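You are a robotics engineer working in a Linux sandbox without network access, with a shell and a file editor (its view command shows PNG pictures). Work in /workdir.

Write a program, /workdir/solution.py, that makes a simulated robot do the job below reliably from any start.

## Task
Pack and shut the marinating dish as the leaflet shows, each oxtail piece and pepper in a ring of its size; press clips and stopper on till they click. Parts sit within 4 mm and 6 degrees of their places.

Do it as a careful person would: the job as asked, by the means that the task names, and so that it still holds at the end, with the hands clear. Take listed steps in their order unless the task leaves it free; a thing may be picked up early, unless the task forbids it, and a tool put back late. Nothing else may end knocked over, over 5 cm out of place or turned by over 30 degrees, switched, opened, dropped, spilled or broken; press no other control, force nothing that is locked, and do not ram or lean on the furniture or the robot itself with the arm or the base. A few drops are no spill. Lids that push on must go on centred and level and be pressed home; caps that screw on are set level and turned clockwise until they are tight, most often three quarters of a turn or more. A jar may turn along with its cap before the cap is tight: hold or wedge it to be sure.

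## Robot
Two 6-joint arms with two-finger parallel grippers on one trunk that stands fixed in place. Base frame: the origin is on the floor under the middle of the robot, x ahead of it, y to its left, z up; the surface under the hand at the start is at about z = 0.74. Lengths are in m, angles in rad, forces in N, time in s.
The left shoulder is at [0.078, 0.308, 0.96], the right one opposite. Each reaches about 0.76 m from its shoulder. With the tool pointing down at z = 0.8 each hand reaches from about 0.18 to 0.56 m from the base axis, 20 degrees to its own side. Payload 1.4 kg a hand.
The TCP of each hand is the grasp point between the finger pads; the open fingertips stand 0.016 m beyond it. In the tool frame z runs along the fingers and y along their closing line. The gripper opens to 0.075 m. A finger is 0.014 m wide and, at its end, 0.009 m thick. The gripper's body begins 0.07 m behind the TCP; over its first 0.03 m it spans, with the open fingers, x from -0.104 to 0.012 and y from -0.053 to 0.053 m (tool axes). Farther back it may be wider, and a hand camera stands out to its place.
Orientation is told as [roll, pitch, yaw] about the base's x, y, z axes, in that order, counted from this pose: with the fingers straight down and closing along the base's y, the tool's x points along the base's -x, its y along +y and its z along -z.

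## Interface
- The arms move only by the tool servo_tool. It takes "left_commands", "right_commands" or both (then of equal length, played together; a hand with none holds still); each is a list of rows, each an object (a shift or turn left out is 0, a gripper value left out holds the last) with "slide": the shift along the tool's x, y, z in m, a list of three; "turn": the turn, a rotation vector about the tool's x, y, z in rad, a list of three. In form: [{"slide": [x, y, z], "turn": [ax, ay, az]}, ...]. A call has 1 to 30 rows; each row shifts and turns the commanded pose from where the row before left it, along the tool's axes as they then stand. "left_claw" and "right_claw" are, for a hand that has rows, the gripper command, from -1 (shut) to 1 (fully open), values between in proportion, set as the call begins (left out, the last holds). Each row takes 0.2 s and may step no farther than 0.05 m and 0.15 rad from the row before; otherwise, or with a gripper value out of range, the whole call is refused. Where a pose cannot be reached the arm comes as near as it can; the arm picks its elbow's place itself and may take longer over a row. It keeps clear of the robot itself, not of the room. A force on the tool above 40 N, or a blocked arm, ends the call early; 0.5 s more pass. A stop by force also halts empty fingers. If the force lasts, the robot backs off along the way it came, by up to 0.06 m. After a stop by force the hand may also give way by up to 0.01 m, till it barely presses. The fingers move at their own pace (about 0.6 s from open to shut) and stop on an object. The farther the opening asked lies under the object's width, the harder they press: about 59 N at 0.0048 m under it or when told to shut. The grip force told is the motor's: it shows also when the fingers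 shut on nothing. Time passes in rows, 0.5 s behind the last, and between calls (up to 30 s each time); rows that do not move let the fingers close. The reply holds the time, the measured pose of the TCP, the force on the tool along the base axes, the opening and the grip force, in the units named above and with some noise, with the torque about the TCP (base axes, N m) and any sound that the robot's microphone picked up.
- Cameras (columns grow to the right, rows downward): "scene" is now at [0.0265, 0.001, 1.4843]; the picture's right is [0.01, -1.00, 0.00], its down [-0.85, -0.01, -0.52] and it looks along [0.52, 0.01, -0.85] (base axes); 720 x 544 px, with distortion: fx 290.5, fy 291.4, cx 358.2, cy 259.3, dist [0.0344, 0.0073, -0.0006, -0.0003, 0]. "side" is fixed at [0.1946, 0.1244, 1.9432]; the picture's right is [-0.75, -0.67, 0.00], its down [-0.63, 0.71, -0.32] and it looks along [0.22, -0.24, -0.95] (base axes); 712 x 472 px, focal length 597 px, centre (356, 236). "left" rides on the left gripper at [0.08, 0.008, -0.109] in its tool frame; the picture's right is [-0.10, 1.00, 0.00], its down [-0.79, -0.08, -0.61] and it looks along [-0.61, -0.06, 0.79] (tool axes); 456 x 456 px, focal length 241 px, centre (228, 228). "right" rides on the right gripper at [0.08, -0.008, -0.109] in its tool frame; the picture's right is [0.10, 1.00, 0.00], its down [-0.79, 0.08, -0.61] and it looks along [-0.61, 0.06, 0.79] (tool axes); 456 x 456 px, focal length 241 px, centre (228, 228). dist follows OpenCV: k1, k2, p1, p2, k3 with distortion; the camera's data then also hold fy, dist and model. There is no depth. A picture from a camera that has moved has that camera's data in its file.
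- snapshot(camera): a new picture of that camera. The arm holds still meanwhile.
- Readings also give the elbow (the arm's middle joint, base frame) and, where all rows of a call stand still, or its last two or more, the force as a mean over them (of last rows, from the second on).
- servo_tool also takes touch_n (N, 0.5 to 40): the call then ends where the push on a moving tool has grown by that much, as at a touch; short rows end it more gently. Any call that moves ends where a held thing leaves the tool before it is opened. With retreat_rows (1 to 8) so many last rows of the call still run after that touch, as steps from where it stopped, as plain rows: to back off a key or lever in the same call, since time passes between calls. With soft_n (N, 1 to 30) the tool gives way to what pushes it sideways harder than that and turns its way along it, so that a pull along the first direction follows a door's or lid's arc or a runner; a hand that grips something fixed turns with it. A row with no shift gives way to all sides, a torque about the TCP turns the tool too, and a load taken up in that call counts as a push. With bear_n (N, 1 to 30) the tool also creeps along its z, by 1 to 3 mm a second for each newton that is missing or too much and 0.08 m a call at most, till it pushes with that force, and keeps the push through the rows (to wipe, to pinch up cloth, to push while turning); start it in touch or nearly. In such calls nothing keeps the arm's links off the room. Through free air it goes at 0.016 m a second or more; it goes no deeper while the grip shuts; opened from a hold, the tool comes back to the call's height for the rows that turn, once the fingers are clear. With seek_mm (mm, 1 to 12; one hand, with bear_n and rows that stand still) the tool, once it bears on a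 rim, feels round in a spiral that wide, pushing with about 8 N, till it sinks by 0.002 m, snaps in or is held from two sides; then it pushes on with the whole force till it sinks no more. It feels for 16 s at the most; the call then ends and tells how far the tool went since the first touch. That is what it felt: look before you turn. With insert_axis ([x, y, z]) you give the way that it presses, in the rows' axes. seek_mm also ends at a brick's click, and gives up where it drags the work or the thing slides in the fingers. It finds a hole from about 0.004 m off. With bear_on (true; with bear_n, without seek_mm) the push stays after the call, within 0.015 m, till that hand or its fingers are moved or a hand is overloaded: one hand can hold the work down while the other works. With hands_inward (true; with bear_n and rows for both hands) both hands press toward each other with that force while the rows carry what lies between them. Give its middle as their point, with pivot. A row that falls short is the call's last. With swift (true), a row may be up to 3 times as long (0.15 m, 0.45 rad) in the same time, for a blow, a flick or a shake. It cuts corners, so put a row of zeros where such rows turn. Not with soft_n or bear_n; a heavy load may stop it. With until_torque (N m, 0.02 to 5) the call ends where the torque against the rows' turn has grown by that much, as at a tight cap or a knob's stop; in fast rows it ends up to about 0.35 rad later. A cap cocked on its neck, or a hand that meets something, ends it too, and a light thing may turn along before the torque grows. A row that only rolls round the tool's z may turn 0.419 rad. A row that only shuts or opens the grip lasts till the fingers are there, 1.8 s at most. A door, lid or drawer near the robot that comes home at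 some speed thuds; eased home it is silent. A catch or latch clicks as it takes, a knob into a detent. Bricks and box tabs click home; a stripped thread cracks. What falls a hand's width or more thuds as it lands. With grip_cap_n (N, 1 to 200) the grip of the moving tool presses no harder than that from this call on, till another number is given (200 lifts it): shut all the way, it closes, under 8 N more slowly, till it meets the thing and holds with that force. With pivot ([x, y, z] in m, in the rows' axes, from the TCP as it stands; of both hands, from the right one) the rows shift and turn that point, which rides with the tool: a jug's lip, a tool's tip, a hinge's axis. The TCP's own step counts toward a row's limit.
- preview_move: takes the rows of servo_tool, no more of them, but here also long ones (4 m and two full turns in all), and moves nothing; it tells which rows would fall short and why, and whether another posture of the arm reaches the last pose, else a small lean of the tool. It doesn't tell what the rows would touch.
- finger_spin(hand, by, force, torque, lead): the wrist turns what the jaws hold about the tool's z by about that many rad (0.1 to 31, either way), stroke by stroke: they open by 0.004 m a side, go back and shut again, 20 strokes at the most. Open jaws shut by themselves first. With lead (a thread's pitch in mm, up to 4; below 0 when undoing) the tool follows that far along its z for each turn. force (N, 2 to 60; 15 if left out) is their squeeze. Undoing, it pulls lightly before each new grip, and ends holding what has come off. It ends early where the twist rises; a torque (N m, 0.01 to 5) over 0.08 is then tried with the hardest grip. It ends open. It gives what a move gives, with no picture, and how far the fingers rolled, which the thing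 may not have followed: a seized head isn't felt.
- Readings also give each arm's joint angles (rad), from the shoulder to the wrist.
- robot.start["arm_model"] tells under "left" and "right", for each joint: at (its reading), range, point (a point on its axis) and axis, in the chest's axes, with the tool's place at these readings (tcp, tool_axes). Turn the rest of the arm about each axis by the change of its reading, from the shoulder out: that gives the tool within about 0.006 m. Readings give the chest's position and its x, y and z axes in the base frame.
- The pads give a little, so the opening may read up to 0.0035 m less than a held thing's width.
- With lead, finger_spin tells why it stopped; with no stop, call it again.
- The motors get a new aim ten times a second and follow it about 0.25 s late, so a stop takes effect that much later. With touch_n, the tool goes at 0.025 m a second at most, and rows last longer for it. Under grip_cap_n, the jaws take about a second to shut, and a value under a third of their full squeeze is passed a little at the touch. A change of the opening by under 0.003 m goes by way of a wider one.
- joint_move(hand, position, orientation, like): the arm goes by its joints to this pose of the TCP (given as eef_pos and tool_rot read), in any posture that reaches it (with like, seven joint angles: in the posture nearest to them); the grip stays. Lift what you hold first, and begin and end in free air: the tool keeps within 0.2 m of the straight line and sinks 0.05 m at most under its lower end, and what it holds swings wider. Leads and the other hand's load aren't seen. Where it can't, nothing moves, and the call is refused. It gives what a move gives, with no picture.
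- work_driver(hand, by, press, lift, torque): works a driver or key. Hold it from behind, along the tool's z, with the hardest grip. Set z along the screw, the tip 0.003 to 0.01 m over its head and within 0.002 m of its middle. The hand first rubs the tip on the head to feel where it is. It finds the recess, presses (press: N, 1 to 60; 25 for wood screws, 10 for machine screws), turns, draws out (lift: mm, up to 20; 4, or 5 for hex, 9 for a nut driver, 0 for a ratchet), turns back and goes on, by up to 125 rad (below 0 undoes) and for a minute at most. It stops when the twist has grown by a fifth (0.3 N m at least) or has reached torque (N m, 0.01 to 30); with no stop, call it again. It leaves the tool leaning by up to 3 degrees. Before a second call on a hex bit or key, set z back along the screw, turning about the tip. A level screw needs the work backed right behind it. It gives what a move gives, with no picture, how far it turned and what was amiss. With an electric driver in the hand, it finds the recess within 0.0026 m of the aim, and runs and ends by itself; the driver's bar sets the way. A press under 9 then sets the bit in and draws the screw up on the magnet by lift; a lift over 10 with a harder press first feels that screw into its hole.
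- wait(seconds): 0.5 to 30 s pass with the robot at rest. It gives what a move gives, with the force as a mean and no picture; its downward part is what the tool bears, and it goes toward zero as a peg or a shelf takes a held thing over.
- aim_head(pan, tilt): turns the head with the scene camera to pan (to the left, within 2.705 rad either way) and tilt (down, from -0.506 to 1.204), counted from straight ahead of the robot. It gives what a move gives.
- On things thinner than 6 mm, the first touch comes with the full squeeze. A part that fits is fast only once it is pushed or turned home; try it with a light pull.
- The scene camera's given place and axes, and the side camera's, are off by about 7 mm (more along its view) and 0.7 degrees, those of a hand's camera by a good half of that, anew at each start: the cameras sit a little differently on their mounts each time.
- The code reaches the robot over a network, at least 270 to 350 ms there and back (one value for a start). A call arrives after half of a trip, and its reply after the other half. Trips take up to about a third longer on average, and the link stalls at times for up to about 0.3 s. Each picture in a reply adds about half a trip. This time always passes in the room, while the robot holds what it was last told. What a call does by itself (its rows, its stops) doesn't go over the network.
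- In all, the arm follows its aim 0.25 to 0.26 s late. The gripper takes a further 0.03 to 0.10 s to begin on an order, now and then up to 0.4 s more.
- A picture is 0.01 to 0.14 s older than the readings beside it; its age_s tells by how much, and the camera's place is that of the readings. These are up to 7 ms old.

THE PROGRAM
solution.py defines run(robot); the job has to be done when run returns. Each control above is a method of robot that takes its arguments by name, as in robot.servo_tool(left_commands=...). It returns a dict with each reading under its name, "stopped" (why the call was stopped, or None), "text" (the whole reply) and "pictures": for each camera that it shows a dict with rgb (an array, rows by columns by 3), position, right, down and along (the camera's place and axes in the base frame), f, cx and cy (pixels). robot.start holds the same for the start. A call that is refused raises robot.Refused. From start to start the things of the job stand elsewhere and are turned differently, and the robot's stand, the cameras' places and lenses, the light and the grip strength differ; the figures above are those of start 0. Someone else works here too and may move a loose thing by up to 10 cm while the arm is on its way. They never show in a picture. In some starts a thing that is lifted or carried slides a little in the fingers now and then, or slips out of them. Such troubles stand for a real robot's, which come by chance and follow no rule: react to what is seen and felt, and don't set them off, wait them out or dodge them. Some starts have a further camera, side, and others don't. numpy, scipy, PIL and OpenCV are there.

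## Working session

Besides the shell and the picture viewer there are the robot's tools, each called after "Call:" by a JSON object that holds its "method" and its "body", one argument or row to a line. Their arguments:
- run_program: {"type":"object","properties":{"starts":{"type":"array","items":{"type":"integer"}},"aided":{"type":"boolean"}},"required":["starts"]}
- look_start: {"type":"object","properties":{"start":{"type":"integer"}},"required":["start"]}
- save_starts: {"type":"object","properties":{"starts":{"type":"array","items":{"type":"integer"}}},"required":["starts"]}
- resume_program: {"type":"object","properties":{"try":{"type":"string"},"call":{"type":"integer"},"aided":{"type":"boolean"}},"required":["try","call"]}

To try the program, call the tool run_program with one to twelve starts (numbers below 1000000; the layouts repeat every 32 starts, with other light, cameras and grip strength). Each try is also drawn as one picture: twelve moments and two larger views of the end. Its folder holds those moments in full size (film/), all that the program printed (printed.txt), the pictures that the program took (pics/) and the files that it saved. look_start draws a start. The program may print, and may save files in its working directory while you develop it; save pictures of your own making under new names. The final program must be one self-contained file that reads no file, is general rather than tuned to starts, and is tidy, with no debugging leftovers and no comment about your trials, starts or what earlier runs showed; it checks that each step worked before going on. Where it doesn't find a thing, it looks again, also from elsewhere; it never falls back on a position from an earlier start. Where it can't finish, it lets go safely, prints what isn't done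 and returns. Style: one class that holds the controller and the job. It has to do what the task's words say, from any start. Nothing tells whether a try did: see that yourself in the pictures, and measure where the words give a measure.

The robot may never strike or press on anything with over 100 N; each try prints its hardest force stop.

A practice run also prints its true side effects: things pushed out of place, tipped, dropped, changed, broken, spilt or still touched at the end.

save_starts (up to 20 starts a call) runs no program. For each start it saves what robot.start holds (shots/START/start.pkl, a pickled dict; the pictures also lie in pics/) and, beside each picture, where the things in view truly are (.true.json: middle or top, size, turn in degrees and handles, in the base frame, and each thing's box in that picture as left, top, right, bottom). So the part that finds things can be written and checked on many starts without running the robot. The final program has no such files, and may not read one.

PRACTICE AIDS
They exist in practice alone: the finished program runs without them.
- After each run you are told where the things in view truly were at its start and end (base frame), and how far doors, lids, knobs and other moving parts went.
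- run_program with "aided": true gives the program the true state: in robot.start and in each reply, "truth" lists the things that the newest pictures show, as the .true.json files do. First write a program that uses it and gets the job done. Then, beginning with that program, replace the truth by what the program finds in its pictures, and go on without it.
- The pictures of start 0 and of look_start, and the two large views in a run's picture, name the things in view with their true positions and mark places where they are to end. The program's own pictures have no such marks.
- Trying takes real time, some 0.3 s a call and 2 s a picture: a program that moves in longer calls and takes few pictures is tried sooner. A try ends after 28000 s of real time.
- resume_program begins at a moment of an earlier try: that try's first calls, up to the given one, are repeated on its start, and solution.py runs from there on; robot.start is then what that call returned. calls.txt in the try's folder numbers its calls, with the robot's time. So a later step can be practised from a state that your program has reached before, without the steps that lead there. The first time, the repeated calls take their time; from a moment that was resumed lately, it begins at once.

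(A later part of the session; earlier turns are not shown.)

```bash
cd /workdir; ls; ls dev; wc -l dev/src/*; ls runs | tail -20
```

```text
dev
pics
runs
shots
solution.py
start0
__pycache__
b1.py
b2.py
b3.py
b4.py
b5.py
b6.py
b7.py
base.py
build.py
c1.py
c2.py
cal007.pkl
carve.py
d1.py
d2.py
dishobs.pkl
dv.py
e1.py
e2.py
e3.py
e4.py
e5.py
ed.py
f1.txt
f2.txt
f3.py
f4.py
f5.py
f6.py
f7.py
f_a.txt
f_b.txt
feas.py
feas2.py
feas3.py
foodobs.pkl
fr.py
geo.pkl
geo.py
geo2.pkl
geo2.py
img
k1.py
k2.py
k3.py
k4.py
kin0.py
lag.py
lagdata.pkl
meet.pkl
mont.py
nofood.py
ox1.py
ox2.py
ox3.py
ox4.py
ox_large.pkl
ox_small.pkl
oxfit.pkl
p1.py
p10.py
p11.py
p12.py
p2.py
p3.py
p4.py
p5.py
p6.py
p7.py
p8.py
p8.txt
p9.py
pat.py
pbase.py
pdev.py
r1.py
rackcams.pkl
replay.py
scenes.pkl
show.py
sights.pkl
sol.py
src
src_v1
src_v2
src_v3
src_v4
src_v5
src_v6
sv.py
t1.py
t10.py
t11.py
t12.py
t13.py
t14.py
t15.py
t16.py
t17.py
t18.py
t19.py
t2.py
t20.py
t21.py
t22.py
t23.py
t24.py
t25.py
t26.py
t27.py
t28.py
t29.py
t3.py
t30.py
t4.py
t5.py
t6.py
t7.py
t8.py
t9.py
tab.py
top.py
tr.py
vis.py
wrap.py
   169 dev/src/a_geom.py
   420 dev/src/b_vision.py
   454 dev/src/c_robot.py
   224 dev/src/d_survey.py
   629 dev/src/e_job.py
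    72 dev/src/feas0.py
  1968 total
023_start11
023_start16
023_start19
023_start21
024_start19
024_start20
024_start5
024_start9
025_start21
026_start20
027_start19
028_start19
028_start24
028_start25
029_start0
029_start10
029_start7
030_start64
030_start73
030_start74
```

```bash
cd /workdir/dev; cat src/e_job.py
```

```text
    # ------------------------------------------------------------ planning a carry

    def rise(self, pose):
        """How far a thing must be lifted from this pose before it can be moved sideways."""
        return max(HOVER, TABLE + RIM * MM + 0.02 - pose[2, 3]) if self.in_dish(pose) else HOVER

    def options(self, thing, pose, makeshifts=False):
        """For each hand and grip, the cost of each turn (rows) and tilt (columns) of the hand at that pose."""
        tables = {}
        for hand in SIDE:
            for grip in (grip for grip in thing.kind.grips if makeshifts or not grip.plain):
                poses = pose @ grip.tool(YAWS[:, None], TILTS[None])
                cost = self.strain(hand, poses) + self.strain(hand, shift(z=self.rise(pose)) @ poses, 0.6)
                cost = (cost + grip.cost) / 2 + (TILTS / (25 * DEG)) ** 2 + 2.5 * self.shunning(hand, poses)
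                cost[~np.isin(ANY, grip.turns if grip.plain else ANY)] = np.inf
                reached = np.isfinite(cost)
                if reached.any():
                    room = self.room(hand, poses[reached], (grip.width + grip.spare) * MM, [thing], enough=0.02) - MM
                    cost[reached] += np.where(room < 0, np.inf, 4 * np.exp(-np.abs(room) / 0.004))
                    tables[hand, grip] = cost
        return tables

    def seatings(self, thing, seat):
        """The options at a seat: the flatter the camera looks past a small thing, the less it sees of the seat."""
        slant = 0 if thing.kind in FLAT else 2 * (np.maximum(34 * DEG + TILTS, 0) / (52 * DEG)) ** 6
        return {key: cost + slant for key, cost in self.options(thing, seat.pose()).items()}

    def carries(self, thing, site, taking, leaving, turns=(0,)):
        """The cheapest carry for each turn of the thing at its source (rows) and on the site (columns)."""
        best = np.full((len(turns), 24), Carry(np.inf))
        for hand, grip in (key for key in taking if (key[0], key[1].plain or key[1]) in leaving):
            facing = np.array(grip.turns)
            source = taking[hand, grip][(facing + np.array(turns)[:, None]) % 24]
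            goal = leaving[hand, grip.plain or grip][(facing + np.arange(24)[:, None]) % 24]
            cost = (source[:, None] + goal[None]).reshape(len(turns), 24, -1)
            for row, col in np.argwhere(np.isfinite(cost.min(-1))):
                i, j = divmod(cost[row, col].argmin(), len(TILTS))
                if cost[row, col].min() < best[row, col].cost:
                    best[row, col] = Carry(cost[row, col].min(), thing, site, hand, grip, YAWS[facing[i]], TILTS[j], YAWS[col])
        return best

    def direct(self, thing, seat, taking):
        """The cheapest single carry to this seat; a thing that is nearly on it keeps its heading."""
        turns = list(thing.kind.turns)
        if self.nearly_on(thing, seat):
            turns = [min(turns, key=lambda k: abs(wrap(heading(seat.pose()) + YAWS[k] - heading(thing.pose))))]
        carries = self.carries(thing, seat, taking, self.seatings(thing, seat))
        return min(carries[0, turns], key=lambda carry: carry.cost)

    @staticmethod
    def nearly_on(thing, seat):
        return seat.final and apart(thing.pose, seat.pose()) < 0.015

    def resting_places(self, view, thing, takers, leavers):
        """Free places between the hands, each with the turns in which the thing fits there."""
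        rim = thing.hull() * (1, 1, 0)
        rim = rim * (1 + 0.012 / np.linalg.norm(rim, axis=1, keepdims=True))
        cells = np.rint((rim @ SPINS[:, :3, :3].transpose(0, 2, 1))[..., 1::-1] / CELL).astype(int)
        places = []
        for colour, height in (("wood", TABLE), ("white", TABLE + 0.004)):
            free = view.chart(colour, height)
            if colour == "wood":
                own = view.on_level(view.pixels(apply(thing.pose, thing.hull() * 1.1)), height)[:, :2] - CHART[0, 0, :2]
                cv2.fillConvexPoly(free, cv2.convexHull(np.rint(own / CELL).astype(np.int32)), 1)
            else:
                free &= np.any([Block(tray.pose, np.array([0.108, 0.065, 1])).distance(CHART) < 0 for tray in self.all(TRAY)], 0)
            room = cv2.distanceTransform(cv2.medianBlur(free, 3), cv2.DIST_L2, 3) * CELL
            for row, col in np.argwhere(room[::8, ::8] > np.abs(rim[:, 1]).max() * 0.9) * 8:
                covered = np.clip(cells + (row, col), 0, np.array(room.shape) - 1)
                fits = (room[covered[..., 0], covered[..., 1]] > 0).all(1)
                if fits.any():
                    places.append((Site(None, shift(*CHART[row, col, :2], height)), fits, 2 * math.exp(-room[row, col] / 0.03)))
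        if thing.kind is RACK:
            crosswise = np.abs(np.sin(YAWS)) > 0.85
            places += [(Site(self.one(DISH), shift(x, 0, RIM * MM)), crosswise, 0.5) for x in (-0.03, 0.0, 0.03)]

        def effort(place):
            reach = {hand: np.linalg.norm(place[0].pose()[:2, 3] - SHOULDER[hand][:2]) for hand in SIDE}
            return place[2] + sum(min(((reach[hand] - 0.36) / 0.17) ** 2 for hand in hands) for hands in (takers, leavers))

        chosen = []
        for place in sorted(places, key=effort):
            if len(chosen) < 12 and all(place[0].host or apart(place[0].pose(), c[0].pose()) > 0.03 for c in chosen):
                chosen.append(place)
        return chosen

    def relay(self, view, thing, seat):
        """The first of two carries that bring the thing to its seat, with the cost of both."""
        taking, leaving = self.options(thing, thing.pose, True), self.seatings(thing, seat)
        takers, leavers = ({hand for (hand, _), cost in tables.items() if np.isfinite(cost).any()} for tables in (taking, leaving))
        best = Carry(np.inf)
        for site, fits, _ in self.resting_places(view, thing, takers, leavers) if takers and leavers else []:
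            there = self.options(thing, site.pose())
            second = self.carries(thing, seat, there, leaving, ANY)
            for k, first in enumerate(self.carries(thing, site, taking, there)[0]):
                cost = first.cost + min(carry.cost for carry in second[k, list(thing.kind.turns)])
                if fits[k] and cost < best.cost:
                    best = replace(first, cost=cost)
        return best

    def slide_for(self, thing, seats):
        """The short slide of the dish, by the rack's tab or the lid's knob, that best frees a thing caught beside it."""
        dish, best = self.one(DISH), Carry(np.inf)
        handle = next((top for top in self.all(LID) + self.all(RACK) if top.seat), None)
        if handle is None or self.in_dish(thing.pose) or min(block.distance(thing.pose[:3, 3]) for block in dish.blocks()) > 0.12:
            return best
        start, taking = dish.pose, self.options(handle, handle.pose)
        rim = np.vstack([np.linspace(box(*bulk[:6]), np.roll(box(*bulk[:6]), 2, 0), 12).reshape(-1, 3) for bulk in DISH.bulk])
        rim = rim * (1, 1, 0) + (0, 0, 0.012)
        others = self.leaflets + [block for other in self.things if not other.seat and other is not dish for block in other.blocks()]
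        for x, y, yaw in SLIDES:
            end = start @ np.linalg.inv(self.slid) @ upright(x, y, 0, yaw)
            way = np.array([start @ step(between(start, end) * share) for share in (0, 0.33, 0.67, 1)])
            room = clearance(spread_over(way, rim), others, 0.012)
            if room[1:].min() < min(0.008, room[0]) or end[0, 3] < start[0, 3] - 0.005 or apart(start, end) < 0.012:
                continue
            self.update(dish, end)
            drag = self.carries(handle, handle.seat, taking, self.options(handle, handle.pose))[0, 0]
            freed = min(cost.min() for cost in [np.array([np.inf]), *self.options(thing, thing.pose, True).values()])
            placing = sum(min(cost.min() for cost in [np.array([40.0]), *self.options(thing, seat.pose()).values()]) for seat in seats)
            cost = drag.cost / 2 + freed + placing / len(seats) / 2 + abs(yaw) / (8 * DEG) + apart(start, end) / 0.04
            if cost < best.cost:
                spin = math.pi * round(wrap(heading(handle.pose) - heading(end)) / math.pi)
                best = replace(drag, cost=cost, spin=spin, slide=end)
            self.update(dish, start)
        return best

    def plan(self, things, seats):
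        """The next carry: of a fair match of things to seats the hardest first, and by way of a resting place if need be."""
        direct = np.empty((len(things), len(seats)), object)
        for i, thing in enumerate(things):
            taking = self.options(thing, thing.pose)
            for j, seat in enumerate(seats):
                direct[i, j] = self.direct(thing, seat, taking)
                if self.nearly_on(thing, seat) and np.isfinite(direct[i, j].cost):
                    return direct[i, j]
        costs = np.array([[min(carry.cost, 30.0) for carry in row] for row in direct])
        pairs = sorted(zip(*linear_sum_assignment(costs)), key=lambda pair: (costs[pair] > EASY, -costs[pair]))
        view = self.survey() if costs[pairs[0]] > EASY else None
        for i, j in pairs:
            best = direct[i, j]
            if best.cost > EASY:
                relay = self.relay(view, things[i], seats[j])
                best = relay if relay.cost + 0.5 < best.cost else best
            if np.isfinite(best.cost):
                return best
        best = min((self.slide_for(thing, seats) for thing in things), key=lambda carry: carry.cost)
        if not np.isfinite(best.cost):
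            raise Setback("no hand can bring the " + things[0].kind.name + " to its place")
        return best

    # ------------------------------------------------------------ taking and putting

    def above(self, hand, pose, gap, least, without=()):
        """The lowest pose straight over this one that is in reach and well clear of everything."""
        poses = np.array([shift(z=least + extra) @ pose for extra in (0, 0.012, 0.024, 0.036)])
        poses = poses[:max(1, np.isfinite(self.strain(hand, poses, 0.5)).sum())]
        return poses[np.minimum(self.room(hand, poses, gap, without), 0.018).argmax()]

    def opening(self, carry, goal):
        """The opening that leaves most room on both sides of the fingers, and the room outside them."""
        width = carry.grip.width + carry.grip.spare
        gaps = np.minimum((width + np.array([8, 4, 0])) * MM, WIDEST)
        room = np.array([self.room(carry.hand, goal[None], gap, [carry.thing])[0] for gap in gaps])
        best = np.minimum(room, (gaps - (width - 8) * MM) / 2).argmax()
        return gaps[best], room[best]

    def grasp(self, carry):
        """Close the fingers on the thing; False if a close look shows it so changed that a new plan is needed."""
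        hand, thing = carry.hand, carry.thing
        if thing.kind in FLAT and carry.site.host and not self.in_dish(thing.pose):
            self.host_in_view(hand, carry.site.host, near=carry.site.pose() @ turn(2, carry.spin) @ carry.grasp())
        kind, before = thing.kind, thing.pose
        gap, _ = self.opening(carry, before @ carry.grasp())
        self.travel(hand, self.above(hand, before @ carry.grasp(), gap, self.rise(before), [thing]), gap)
        pose = self.look_closely(view := self.look(hand), thing)
        if pose is None:
            self.call("wait", seconds=1.5)
            pose = self.look_closely(view := self.look(hand), thing, 0.036)
        if pose is None:
            raise Setback("the " + kind.name + " is not where it was seen", thing)
        if kind is RACK and self.in_dish(before) and not thing.seat:
            self.update(self.one(DISH), thing.pose @ np.linalg.solve(before, self.one(DISH).pose))
        for other in self.things:
            if other is not thing and not other.seat and not thing.seat and not self.in_dish(pose):
                if min(block.distance(pose[:3, 3]) for block in other.blocks()) < 0.07:
                    self.look_closely(view, other, 0.018)
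        turned = wrap(heading(pose) - heading(before))
        if kind is SMALL or kind is LARGE and (carry.grip.turns == ANY or abs(wrap(turned, math.pi)) < 15 * DEG):
            carry.facing, carry.spin, turned = carry.facing - turned, carry.spin + turned, 0.0
        goal = shift(z=pose[2, 3] - thing.pose[2, 3]) @ thing.pose @ carry.grasp()
        gap, room = self.opening(carry, goal)
        if (thing.kind is not kind or apart(pose, before) > 0.014 or abs(turned) > 12 * DEG
                or not np.isfinite(self.strain(hand, goal, 0.4)) or room < 0):
            return False
        self.close_on(carry, goal, gap, np.linalg.inv(carry.grasp(shut=True)))
        if kind in OXTAIL:
            self.check_hold(hand, self.look(hand), resting=True)
        return True

    def sidestep(self, hand, goal, without):
        """The goal, shifted a little to the side on which the hand has most room."""
        poses = np.array([shift(math.cos(yaw) * 0.0018, math.sin(yaw) * 0.0018) @ goal for yaw in YAWS])
        return poses[self.room(hand, poses, self.gap(hand), without).argmax()]

    def close_on(self, carry, goal, gap, in_hand):
        """Sink to the goal, where the thing has the given pose in the tool's frame, and shut the fingers."""
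        hand, thing, arm = carry.hand, carry.thing, self.arms[carry.hand]
        self.lower(hand, goal, (0.036,), gap=gap)
        aim, free, height = goal, self.lag(hand), self.lower(hand, goal, (0.013, 0))
        for _ in range(3):
            if height > 0.003 and (arm.aim - self.reading(hand))[2, 3] > -0.006:        # held up by friction alone
                height = self.lower(hand, aim, (0,))
            elif height > 0.005:
                self.lower(hand, aim, (height + 0.009,), end_lag=free)
                aim = self.sidestep(hand, aim, [thing])
                height = self.lower(hand, aim, (height + 0.004, 0))
        if height > 0.006:
            raise Setback("the hand does not get down to the " + thing.kind.name)
        self.drive(hand, [], 3, gap=0, grip_cap_n=thing.kind.force)
        if not 0.6 * carry.grip.width < self.gap(hand) / MM < carry.grip.width + 6:
            raise Setback("the fingers have not got the " + thing.kind.name)
        arm.holds, arm.held_gap = thing, self.gap(hand)
        x, _, z = between(self.tool(hand), goal)[:3]
        arm.in_hand = arm.as_taken = shift(x, 0, z) @ in_hand

    def held(self, hand):
        return self.tool(hand) @ self.arms[hand].in_hand

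    def lift(self, hand, height):
        if not self.straight(hand, shift(z=height) @ self.tool(hand)):
            raise Setback("the " + hand + " hand does not come up")

    def check_hold(self, hand, view, resting=False):
        """See how the held thing lies in the fingers now; False if the picture does not tell."""
        arm = self.arms[hand]
        thing, kind = arm.holds, arm.holds.kind
        if self.gap(hand) < arm.held_gap - 0.008:
            raise Setback("the " + kind.name + " has slipped out")
< truncated lines 240-346 >
...h + 0.008 and sway:
                self.push(hand, goal, lag, 3, sway)
                height = self.lower(hand, goal, (through,))
            if height < through + 0.008:
                break
            goal = shift(*np.array([y, -x]) * (0.0015 if lid else 0.0025) / (math.hypot(x, y) + 0.01)) @ goal
        if lid:
            self.push(hand, goal, lag, 3, 2)
            self.push(hand, goal, lag, 12)
        elif height > through + 0.008 or self.lower(hand, goal, (0.024,)) > 0.033 or self.touch_down(hand, goal) > 0.013:
            raise Setback("the rack does not go in")

    def clicked(self):
        return self.heard.rfind("snap") > self.heard.rfind("pop")

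    def click(self, carry, goal):
        """Lead a clip or the stopper in by sight, and press till it clicks."""
        hand, depth, self.heard = carry.hand, carry.site.depth, ""

        def aim(nudge):
            return shift(*carry.site.pose()[:3, :2] @ nudge) @ self.take_aim(carry, 0.004)

        for nudge in NUDGES:
            self.lower(hand, goal, (depth + 0.015, depth + 0.006))
            goal = aim(nudge)
            if apart(goal, self.tool(hand)) > 0.0015:
                self.lower(hand, goal, (depth + 0.003,))
            free = self.lag(hand)
            leaning = free + give(hand, self.joints(hand, goal)) @ (0, 0, -2.5)
            if self.lower(hand, goal, (depth - 0.008,)) < depth - 0.003 and not self.clicked():
                goal = aim(nudge)
                self.lower(hand, goal, (-0.003,))
                for force, sway in ((2, 0), (1, 2), (1, 3.5), (10, 0)):
                    if not self.clicked():
                        self.push(hand, goal, leaning, force, sway)
            if self.clicked() or self.height(hand, goal) < 0.004:
                carry.thing.seat = carry.site
                return self.glide(hand, [self.tool(hand)], end_lag=leaning)
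            self.straight(hand, shift(z=depth + 0.022) @ goal, 0.01, end_lag=free)
        raise Setback("the " + carry.thing.kind.name + " does not go in")

    def press(self, hand, thing, tool):
        """Press a clip or the stopper home with the shut fingertips, the hand turned as in the given pose."""
        top = thing.pose[:3, 3] + (0, 0, thing.hull()[:, 2].max())
        goal = shift(*top - apply(tool, (np.clip(-40 * tool[2, 0], -7, 7) * MM, 0, 16 * MM))) @ tool
        self.heard = ""
        self.travel(hand, shift(z=0.03) @ goal)
        self.drive(hand, [], 4, gap=0, grip_cap_n=30)
        self.lower(hand, goal, (0.016, 0.007))
        free = self.lag(hand)
        self.lower(hand, goal, (-0.003,))
        for force, sway in ((6, 0), (14, 0), (8, 2), (22, 0)):
            if not self.clicked():
                self.push(hand, goal, free, force, sway)
        self.straight(hand, shift(z=HOVER) @ goal, end_lag=0)

    def put(self, carry):
        hand, site, kind = carry.hand, carry.site, carry.thing.kind
        if carry.slide is not None:
            self.drag(carry)
        elif kind in FOOD + (RACK,) and self.nearly_on(carry.thing, site):
            self.lift(hand, 0.018)
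            self.settle(carry)
        elif not site.final:
            self.touch_down(hand, self.bring(carry))
        elif kind in FOOD:
            self.lower(hand, self.bring(carry), (site.depth + 0.005, 0.017))
            self.settle(carry)
        else:
            (self.insert if kind in FLAT else self.click)(carry, self.bring(carry))
        self.stand(carry.thing, site.pose() @ turn(2, heading(self.held(hand)) - heading(site.pose())))
        return self.release(hand)

    def correct(self, carry, tool):
        """Take the thing with the tool in this pose, and move it by as much as it is off its seat."""
        hand, thing, site = carry.hand, carry.thing, carry.site.pose()
        seat = site @ turn(2, self.spin_on(site, thing))
        gap, _ = self.opening(carry, tool)
        self.travel(hand, self.above(hand, tool, gap, self.rise(thing.pose), [thing]), gap)
        self.close_on(carry, tool, gap, np.linalg.solve(tool, thing.pose))
        if thing.kind is RACK:
            self.lift(hand, 0.018)
        self.touch_down(hand, seat @ np.linalg.inv(self.arms[hand].in_hand), 0.004)
        self.stand(thing, seat)
        return self.release(hand)

    # ------------------------------------------------------------ checking

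    def host_in_view(self, hand, host, view=None, near=None, points=None):
        """A picture of the host and its pose in it; if the given picture will not do, others are taken."""
        views = []
        while len(views) < 3:
            if view is None:
                whole = apply(self.one(DISH).pose, box(0, 0, 140, 82, 45, 45))
                view = self.go_and_look(hand, whole if points is None or views else points, views, near=near)
            pose = self.locate(view, host)
            if pose is not None:
                self.update(host, pose)
                return view, pose
            views, view = views + [view], None
        raise Setback("the " + host.kind.name + " is not where it was seen")

    @staticmethod
    def spin_on(seat, thing):
        """The turn on the seat that is nearest to the thing's heading among those that leave it well placed."""
        turned = heading(thing.pose) - heading(seat)
        return turned if thing.kind.turns == ANY else turned - wrap(turned, math.pi)

    def measure(self, view, host_pose, thing, site):
        """How far the thing is from its site in this picture, as a step in the site's axes; None if it is not seen."""
        place, spin = host_pose @ site.offset, turn(2, self.spin_on(site.pose(), thing))
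        known, thing.pose = thing.pose, place @ spin
        pose = self.locate(view, thing, 0.015, free=True)
        thing.pose = known
        if pose is None:
            return None
        miss = between(place @ spin, pose)
        self.stand(thing, site.pose() @ spin @ upright(miss[0], miss[1], 0, miss[5]))
        return miss

    @staticmethod
    def sits(kind, miss, leeway):
        highest = miss[2] + abs(miss[3]) * 0.078 + abs(miss[4]) * 0.12
        off = np.linalg.norm(miss[:2])
        if kind is LID:
            return off < 0.0032 and highest < 0.0045
        return off < leeway if kind in FOOD else off + 0.04 * abs(miss[5]) < leeway and highest < 0.009

    def confirm(self, carry, tool):
        """Look where the thing has come to rest, and set it right if need be; it is done only once it is on its seat."""
        hand, thing, site, kind = carry.hand, carry.thing, carry.site, carry.thing.kind
        if kind in CLICKING and site.final and not self.clicked():
            thing.seat = None
            self.press(hand, thing, tool)
            thing.seat = site if self.clicked() else None
        if kind in CLICKING or thing.seat or not site.final:
            return
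        for may_correct in (True, True, True, False):
            eye = self.tool(hand) @ self.arms[hand].mount
            steep = kind in FOOD and apart(eye, thing.pose) < math.tan(12 * DEG) * (eye[2, 3] - thing.pose[2, 3] - 0.03)
            points = apply(thing.pose, thing.hull()) if kind in FOOD else None
            view, host_pose = self.host_in_view(hand, site.host, self.look(hand) if steep else None, points=points)
            miss = self.measure(view, host_pose, thing, site)
            if miss is None:
                raise Setback("the " + kind.name + " is not where it was put", thing)
            leeway = min((2.0 if kind is RACK else 2.3) + 0.35 * thing.tries, 3.4) * MM
            thing.seat, thing.tries = site if self.sits(kind, miss, leeway) else None, thing.tries + 1
            if thing.seat or kind is LID or not may_correct or np.linalg.norm(miss[:2]) > 0.008:
                return
            tool = self.correct(carry, tool)

    def on_lid(self):
        return [thing for thing in self.all(*CLICKING) if thing.seat]

    def press_again(self):
        """After a pop, press the parts on the lid in turn till the missing click comes, or else see which one is off."""
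        for thing in self.on_lid():
            carry = self.direct(thing, thing.seat, self.options(thing, thing.pose))
            if self.latched < len(self.on_lid()) and np.isfinite(carry.cost):
                self.park(OTHER[carry.hand])
                self.host_in_view(carry.hand, thing.seat.host, near=thing.pose @ carry.grasp())
                self.press(carry.hand, thing, thing.pose @ carry.grasp())
        if self.latched < len(self.on_lid()):
            self.inspect(self.on_lid())
        self.latched = len(self.on_lid())

    def inspect(self, things):
        """Look whether these things are all still on their seats; those that are not count as loose again."""
        host = things[0].seat.host
        hand = min(SIDE, key=lambda hand: (not self.arms[hand].calibrated, np.linalg.norm(host.pose[:3, 3] - SHOULDER[hand])))
        self.park(OTHER[hand])
        view, dish_pose = self.host_in_view(hand, host.seat.host) if host.kind is RACK else (None, None)
        if view:        # the rack creeps a little as it is packed
            self.measure(view, dish_pose, host, host.seat)
        view, host_pose = self.host_in_view(hand, host, view)
        for thing in things:
            known = thing.pose
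            if self.measure(view, host_pose, thing, thing.seat) is not None and apart(known, thing.pose) < 0.002:
                thing.pose = known
                continue
            miss = self.measure(*self.host_in_view(hand, host, points=apply(thing.pose, thing.hull())), thing, thing.seat)
            if miss is None or not self.sits(thing.kind, miss, min(2.6 + 0.3 * thing.tries, 3.5) * MM):
                free = np.isfinite(self.direct(thing, thing.seat, self.options(thing, thing.pose)).cost)
                thing.seat = None if free or miss is None or not self.sits(thing.kind, miss, 5 * MM) else thing.seat

    def centre_rack(self):
        """Shift the packed rack to the middle of the dish if a part of its load is too far out; False if there is no need."""
        rack = self.one(RACK)
        middle = rack.seat.pose() @ turn(2, self.spin_on(rack.seat.pose(), rack))
        worst = max(apart(rack.pose, middle), *(apart(food.pose, middle @ food.seat.offset) for food in self.all(*FOOD)))
        if worst < (3.0 + 0.2 * self.centrings) * MM or self.centrings == 3:
            return False
        carry = self.direct(rack, rack.seat, self.options(rack, rack.pose))
        if not np.isfinite(carry.cost):
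            return False
        hand, self.centrings, self.stirred = carry.hand, self.centrings + 1, True
        self.park(OTHER[hand])
        self.travel(hand, shift(z=self.rise(rack.pose)) @ rack.pose @ carry.grasp(), 0.03)
        self.host_in_view(hand, rack, self.look(hand))
        self.correct(carry, rack.pose @ carry.grasp())
        return True

    # ------------------------------------------------------------ the job

    def let_go(self):
        """Free both hands: what is still held goes back to where it came from."""
        for hand, arm in self.arms.items():
            if arm.holds and self.gap(hand) < arm.held_gap - 0.008:
                self.things.remove(arm.holds)
                arm.holds = None
            if thing := arm.holds:
                back = thing.pose @ np.linalg.inv(arm.in_hand)
                if apart(self.tool(hand), back) > 0.02 and not thing.seat:
                    self.straight(hand, shift(z=np.clip(0.87 - self.tool(hand)[2, 3], 0, 0.07)) @ self.tool(hand), end_lag=0)
                    self.travel(hand, shift(z=self.rise(thing.pose)) @ back)
                if not thing.seat:
                    self.touch_down(hand, back)
                self.release(hand)
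            elif self.tool(hand)[2, 3] < 0.85:
                self.drive(hand, [], 3, gap=self.gap(hand) + 0.008)
                self.straight(hand, shift(z=min(0.07, 0.87 - self.tool(hand)[2, 3])) @ self.tool(hand))

    def to_do(self):
        """The leaflet's steps that are not done, each with its empty seats."""
        def empty(kind, offset):
            return not any(thing.seat and apart(thing.seat.offset, offset) < 0.01 for thing in self.all(kind))

        steps = [(kind, host, [offset for offset in offsets if empty(kind, offset)], depth) for kind, host, offsets, depth in STEPS]
        return [entry for entry in steps if entry[2]]

    def advance(self):
        """Make the next move of the job; False once all is done."""
        if self.latched < len(self.on_lid()):
            self.press_again()
        if self.stirred and (packed := [food for food in self.all(*FOOD) if food.seat]):
            self.inspect(packed)
        self.stirred = False
        if not self.to_do():
            return False
        kind, host, offsets, depth = self.to_do()[0]
        if kind is LID and not self.covered() and self.centre_rack():
            return True
        self.scan(OXTAIL if kind in OXTAIL else (kind,))
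        if not self.loose(kind):
            raise Setback("a " + kind.name + " is not to be seen")
        for hand, arm in self.arms.items():
            if not arm.calibrated and (hand == "left" or kind is not RACK):
                self.calibrate(hand)
        carry = self.plan(self.loose(kind), [Site(self.one(host), offset, depth, True) for offset in offsets])
        if not self.arms[carry.hand].calibrated:
            self.calibrate(carry.hand)
            return True
        self.park(OTHER[carry.hand])
        if self.grasp(carry):
            self.stirred = kind in FOOD and carry.site.final
            self.confirm(carry, self.put(carry))
        return True

    def attempt(self, *moves):
        """The result of the last of these moves, or None if one of them meets with a setback."""
        try:
            return [move() for move in moves][-1]
        except (Setback, self.robot.Refused, ArithmeticError, ValueError, cv2.error) as setback:
            print("Setback:", *setback.args[:1])
            self.shunned += [(hand, self.tool(hand)) for hand, arm in self.arms.items() if not arm.parked]
            self.things = [thing for thing in self.things if thing.seat or thing not in setback.args[1:]]
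            return None

    def run(self):
        self.call("aim_head", pan=-0.12, tilt=1.0)
        busy, idle, most = None, 0, 0
        while busy is not False and idle < PATIENCE:
            busy = self.attempt(self.advance) if busy else self.attempt(self.let_go, self.survey, self.advance)
            seated = sum(thing.seat is not None for thing in self.things)
            idle, most = 0 if seated > most else idle + 1, max(most, seated)
        self.attempt(self.let_go)
        for hand in SIDE:
            self.attempt(lambda: self.park(hand))
        missing = ", ".join(f"{len(offsets)} x {kind.name}" for kind, _, offsets, _ in self.to_do())
        print("Not done: " + missing if missing else "The dish is packed and shut.")


def run(robot):
    DishPacker(robot).run()
```

```bash
cd /workdir/dev; sed -n 236,350p src/e_job.py
```

```text
        arm = self.arms[hand]
        thing, kind = arm.holds, arm.holds.kind
        if self.gap(hand) < arm.held_gap - 0.008:
            raise Setback("the " + kind.name + " has slipped out")
        guess = view.tool @ arm.in_hand
        along = np.kron(np.eye(2), guess[:3, :3].T @ view.tool[:3, :3])
        tips = 0.05 if kind in FLAT else 0.005
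        across, twist = (0.0025, 0.15) if kind in OXTAIL else (0.0012, 0.025 if kind in FLAT else 0.006)
        spread = along @ np.diag([0.004, across, 0.002, tips / 3, tips, 0])
        spread = spread @ spread.T + np.diag([0, 0, 0, 1e-8, 1e-8, twist ** 2])
        looks, view = self.guise(thing), self.unobstructed(view, thing)
        start = search(looks, view, guess, 0.008, np.arange(-2, 3) * twist, 0.002)
        sight = fit(looks, view, guess, spread, (6, 5, 3, 2, 2), start)
        if sight.support < 0.4:
            return False
        if kind not in FLAT:        # the picture tells the bearing; the distance follows from the way the thing was taken
            middle, expected = (apply(pose, (0, 0, kind.patch[1] * MM)) for pose in (sight.pose, view.tool @ arm.as_taken))
            ray = (middle - view.camera[:3, 3]) / np.linalg.norm(middle - view.camera[:3, 3])
            slide = np.linalg.norm(np.cross(ray, expected - middle))
            weight = ray / np.square((0.0025, 0.0025, 0.0012) if resting else (0.0012, 0.0012, 0.001 + slide))
            sight.pose = shift(*ray * (weight @ (expected - middle)) / (weight @ ray)) @ sight.pose
        arm.in_hand = np.linalg.solve(view.tool, sight.pose)
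        arm.as_taken = arm.in_hand if resting else arm.as_taken
        return True

    def take_aim(self, carry, span=0.024, floor=None):
        """The tool's pose that has the held thing on its site, by sight; floor is the tool's z where it was felt to rest."""
        hand, host, arm = carry.hand, carry.site.host, self.arms[carry.hand]
        view = self.look(hand)
        seen, site = self.check_hold(hand, view), carry.site.pose()
        if host and carry.thing.kind is not RACK:       # the rack hides the dish, which was looked at before
            pose = self.locate(view, host, span)
            if pose is not None and apart(pose @ carry.site.offset, site) < span + 0.002:
                self.update(host, pose)
                site = shift(*(pose @ carry.site.offset - carry.site.pose())[:3, 3]) @ carry.site.pose()
            elif span > 0.01:           # from close by, a poor picture only leaves the last estimate as it is
                raise Setback("the " + host.kind.name + " is not where it was seen")
        if floor is not None and seen and carry.thing.kind in FOOD:
            held = view.tool @ arm.in_hand
            ray = apply(held, (0, 0, carry.thing.kind.patch[1] * MM)) - view.camera[:3, 3]
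            sunk = (site - held + view.tool)[2, 3] - floor
            arm.in_hand = arm.as_taken = np.linalg.solve(view.tool, shift(*ray * sunk / ray[2]) @ held)
        if carry.thing.kind.turns == ANY:
            return shift(*(site - view.tool @ arm.in_hand)[:3, 3]) @ view.tool
        return site @ turn(2, carry.spin) @ np.linalg.inv(arm.in_hand)

    def release(self, hand):
        """Open the fingers and rise; return the pose in which the tool let go."""
        arm, tool = self.arms[hand], self.tool(hand)
        thing, arm.holds = arm.holds, None
        self.drive(hand, [], 3, gap=arm.held_gap + 0.011)
        self.straight(hand, shift(z=self.rise(tool @ arm.in_hand)) @ tool, end_lag=0)
        return tool

    def bring(self, carry):
        """Lift the thing and carry it to over its site; return the tool's pose that has it on the site."""
        hand, site, arm = carry.hand, carry.site.pose(), self.arms[carry.hand]
        self.lift(hand, self.rise(carry.thing.pose) + 0.005)
        goal = site @ turn(2, carry.spin) @ np.linalg.inv(arm.in_hand)
        if carry.thing.kind.turns == ANY:
            goal = site @ turn(2, carry.spin) @ carry.grasp(shut=True)
            goal = shift(*(site - goal @ arm.in_hand)[:3, 3]) @ goal
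        self.travel(hand, shift(z=self.rise(site) + 0.004) @ goal)
        return self.take_aim(carry)

    def drag(self, carry):
        """Slide the dish by the held thing, with no more force than it takes, then ease off."""
        hand, dish = carry.hand, self.one(DISH)
        start, lag, force = self.tool(hand), self.lag(hand), 5
        goal = carry.slide @ np.linalg.inv(dish.pose) @ start
        while apart(before := self.tool(hand), goal) > 0.005 and force < 28:
            way = (goal - before)[:3, 3] * (1, 1, 0)
            q = self.joints(hand, shift(*-way) @ goal)
            aim = q + lag + give(hand, q) @ way * force / np.linalg.norm(way)
            self.lead(hand, [aim])
            force += 2 if apart(self.tool(hand), goal) > apart(before, goal) - 0.002 else 0
        self.glide(hand, [self.tool(hand)], end_lag=lag)
        moved = self.tool(hand) @ np.linalg.inv(start) @ dish.pose
        self.slid = self.slid @ np.linalg.solve(dish.pose, upright(*moved[:2, 3], dish.pose[2, 3], heading(moved)))
        self.update(dish, moved)
        if not any(clip.seat for clip in self.all(CLIP)):
            carry.thing.seat = None

    def settle(self, carry):
        """Set a thing down in the middle of its seat; only while it rests does a picture tell well how far off it is."""
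        hand = carry.hand
        goal, start, caught = self.take_aim(carry, 0.006), 0.011, 0
        while (height := self.touch_down(hand, goal, start)) > 0.0055:      # on the ring's wall, or the hand on the dish's rim
            goal, start, caught = self.take_aim(carry, 0.004), height + 0.002, caught + 1
            if caught > 3:
                raise Setback("the " + carry.thing.kind.name + " does not go down")
            for _ in range(min(caught, 2) if height > 0.0095 else 0):
                goal = self.sidestep(hand, goal, [carry.thing])
        floor = goal[2, 3] + height
        for leeway in (0.0013, 0.0017, 0.0022):     # an early stop may be friction, so it counts by half
            miss = (self.take_aim(carry, 0.004, floor - max(height, 0) / 2) - self.tool(hand))[:2, 3]
            if np.linalg.norm(miss) < leeway + 0.0007 * caught:
                return
            miss *= min(1, 0.004 / np.linalg.norm(miss))
            self.home_in(hand, shift(*miss, floor + CLEAR - self.tool(hand)[2, 3]) @ self.tool(hand), self.lag(hand))

    def insert(self, carry, goal):
        """Lead the rack or the lid past the dish's rim; where it catches, the torque tells on which side."""
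        hand, depth, lid = carry.hand, carry.site.depth, carry.thing.kind is LID
        through = -0.004 if lid else depth - 0.016
        for sway in (0, 0, 3, 5):
            self.lower(hand, goal, (depth + 0.024, depth + 0.012))
            lag, free = self.lag(hand), self.state[hand + "_torque"]
            height = self.lower(hand, goal, (through,))
            x, y, _ = np.subtract(self.state[hand + "_torque"], free)
            if height > through + 0.008 and sway:
                self.push(hand, goal, lag, 3, sway)
                height = self.lower(hand, goal, (through,))
            if height < through + 0.008:
                break
```

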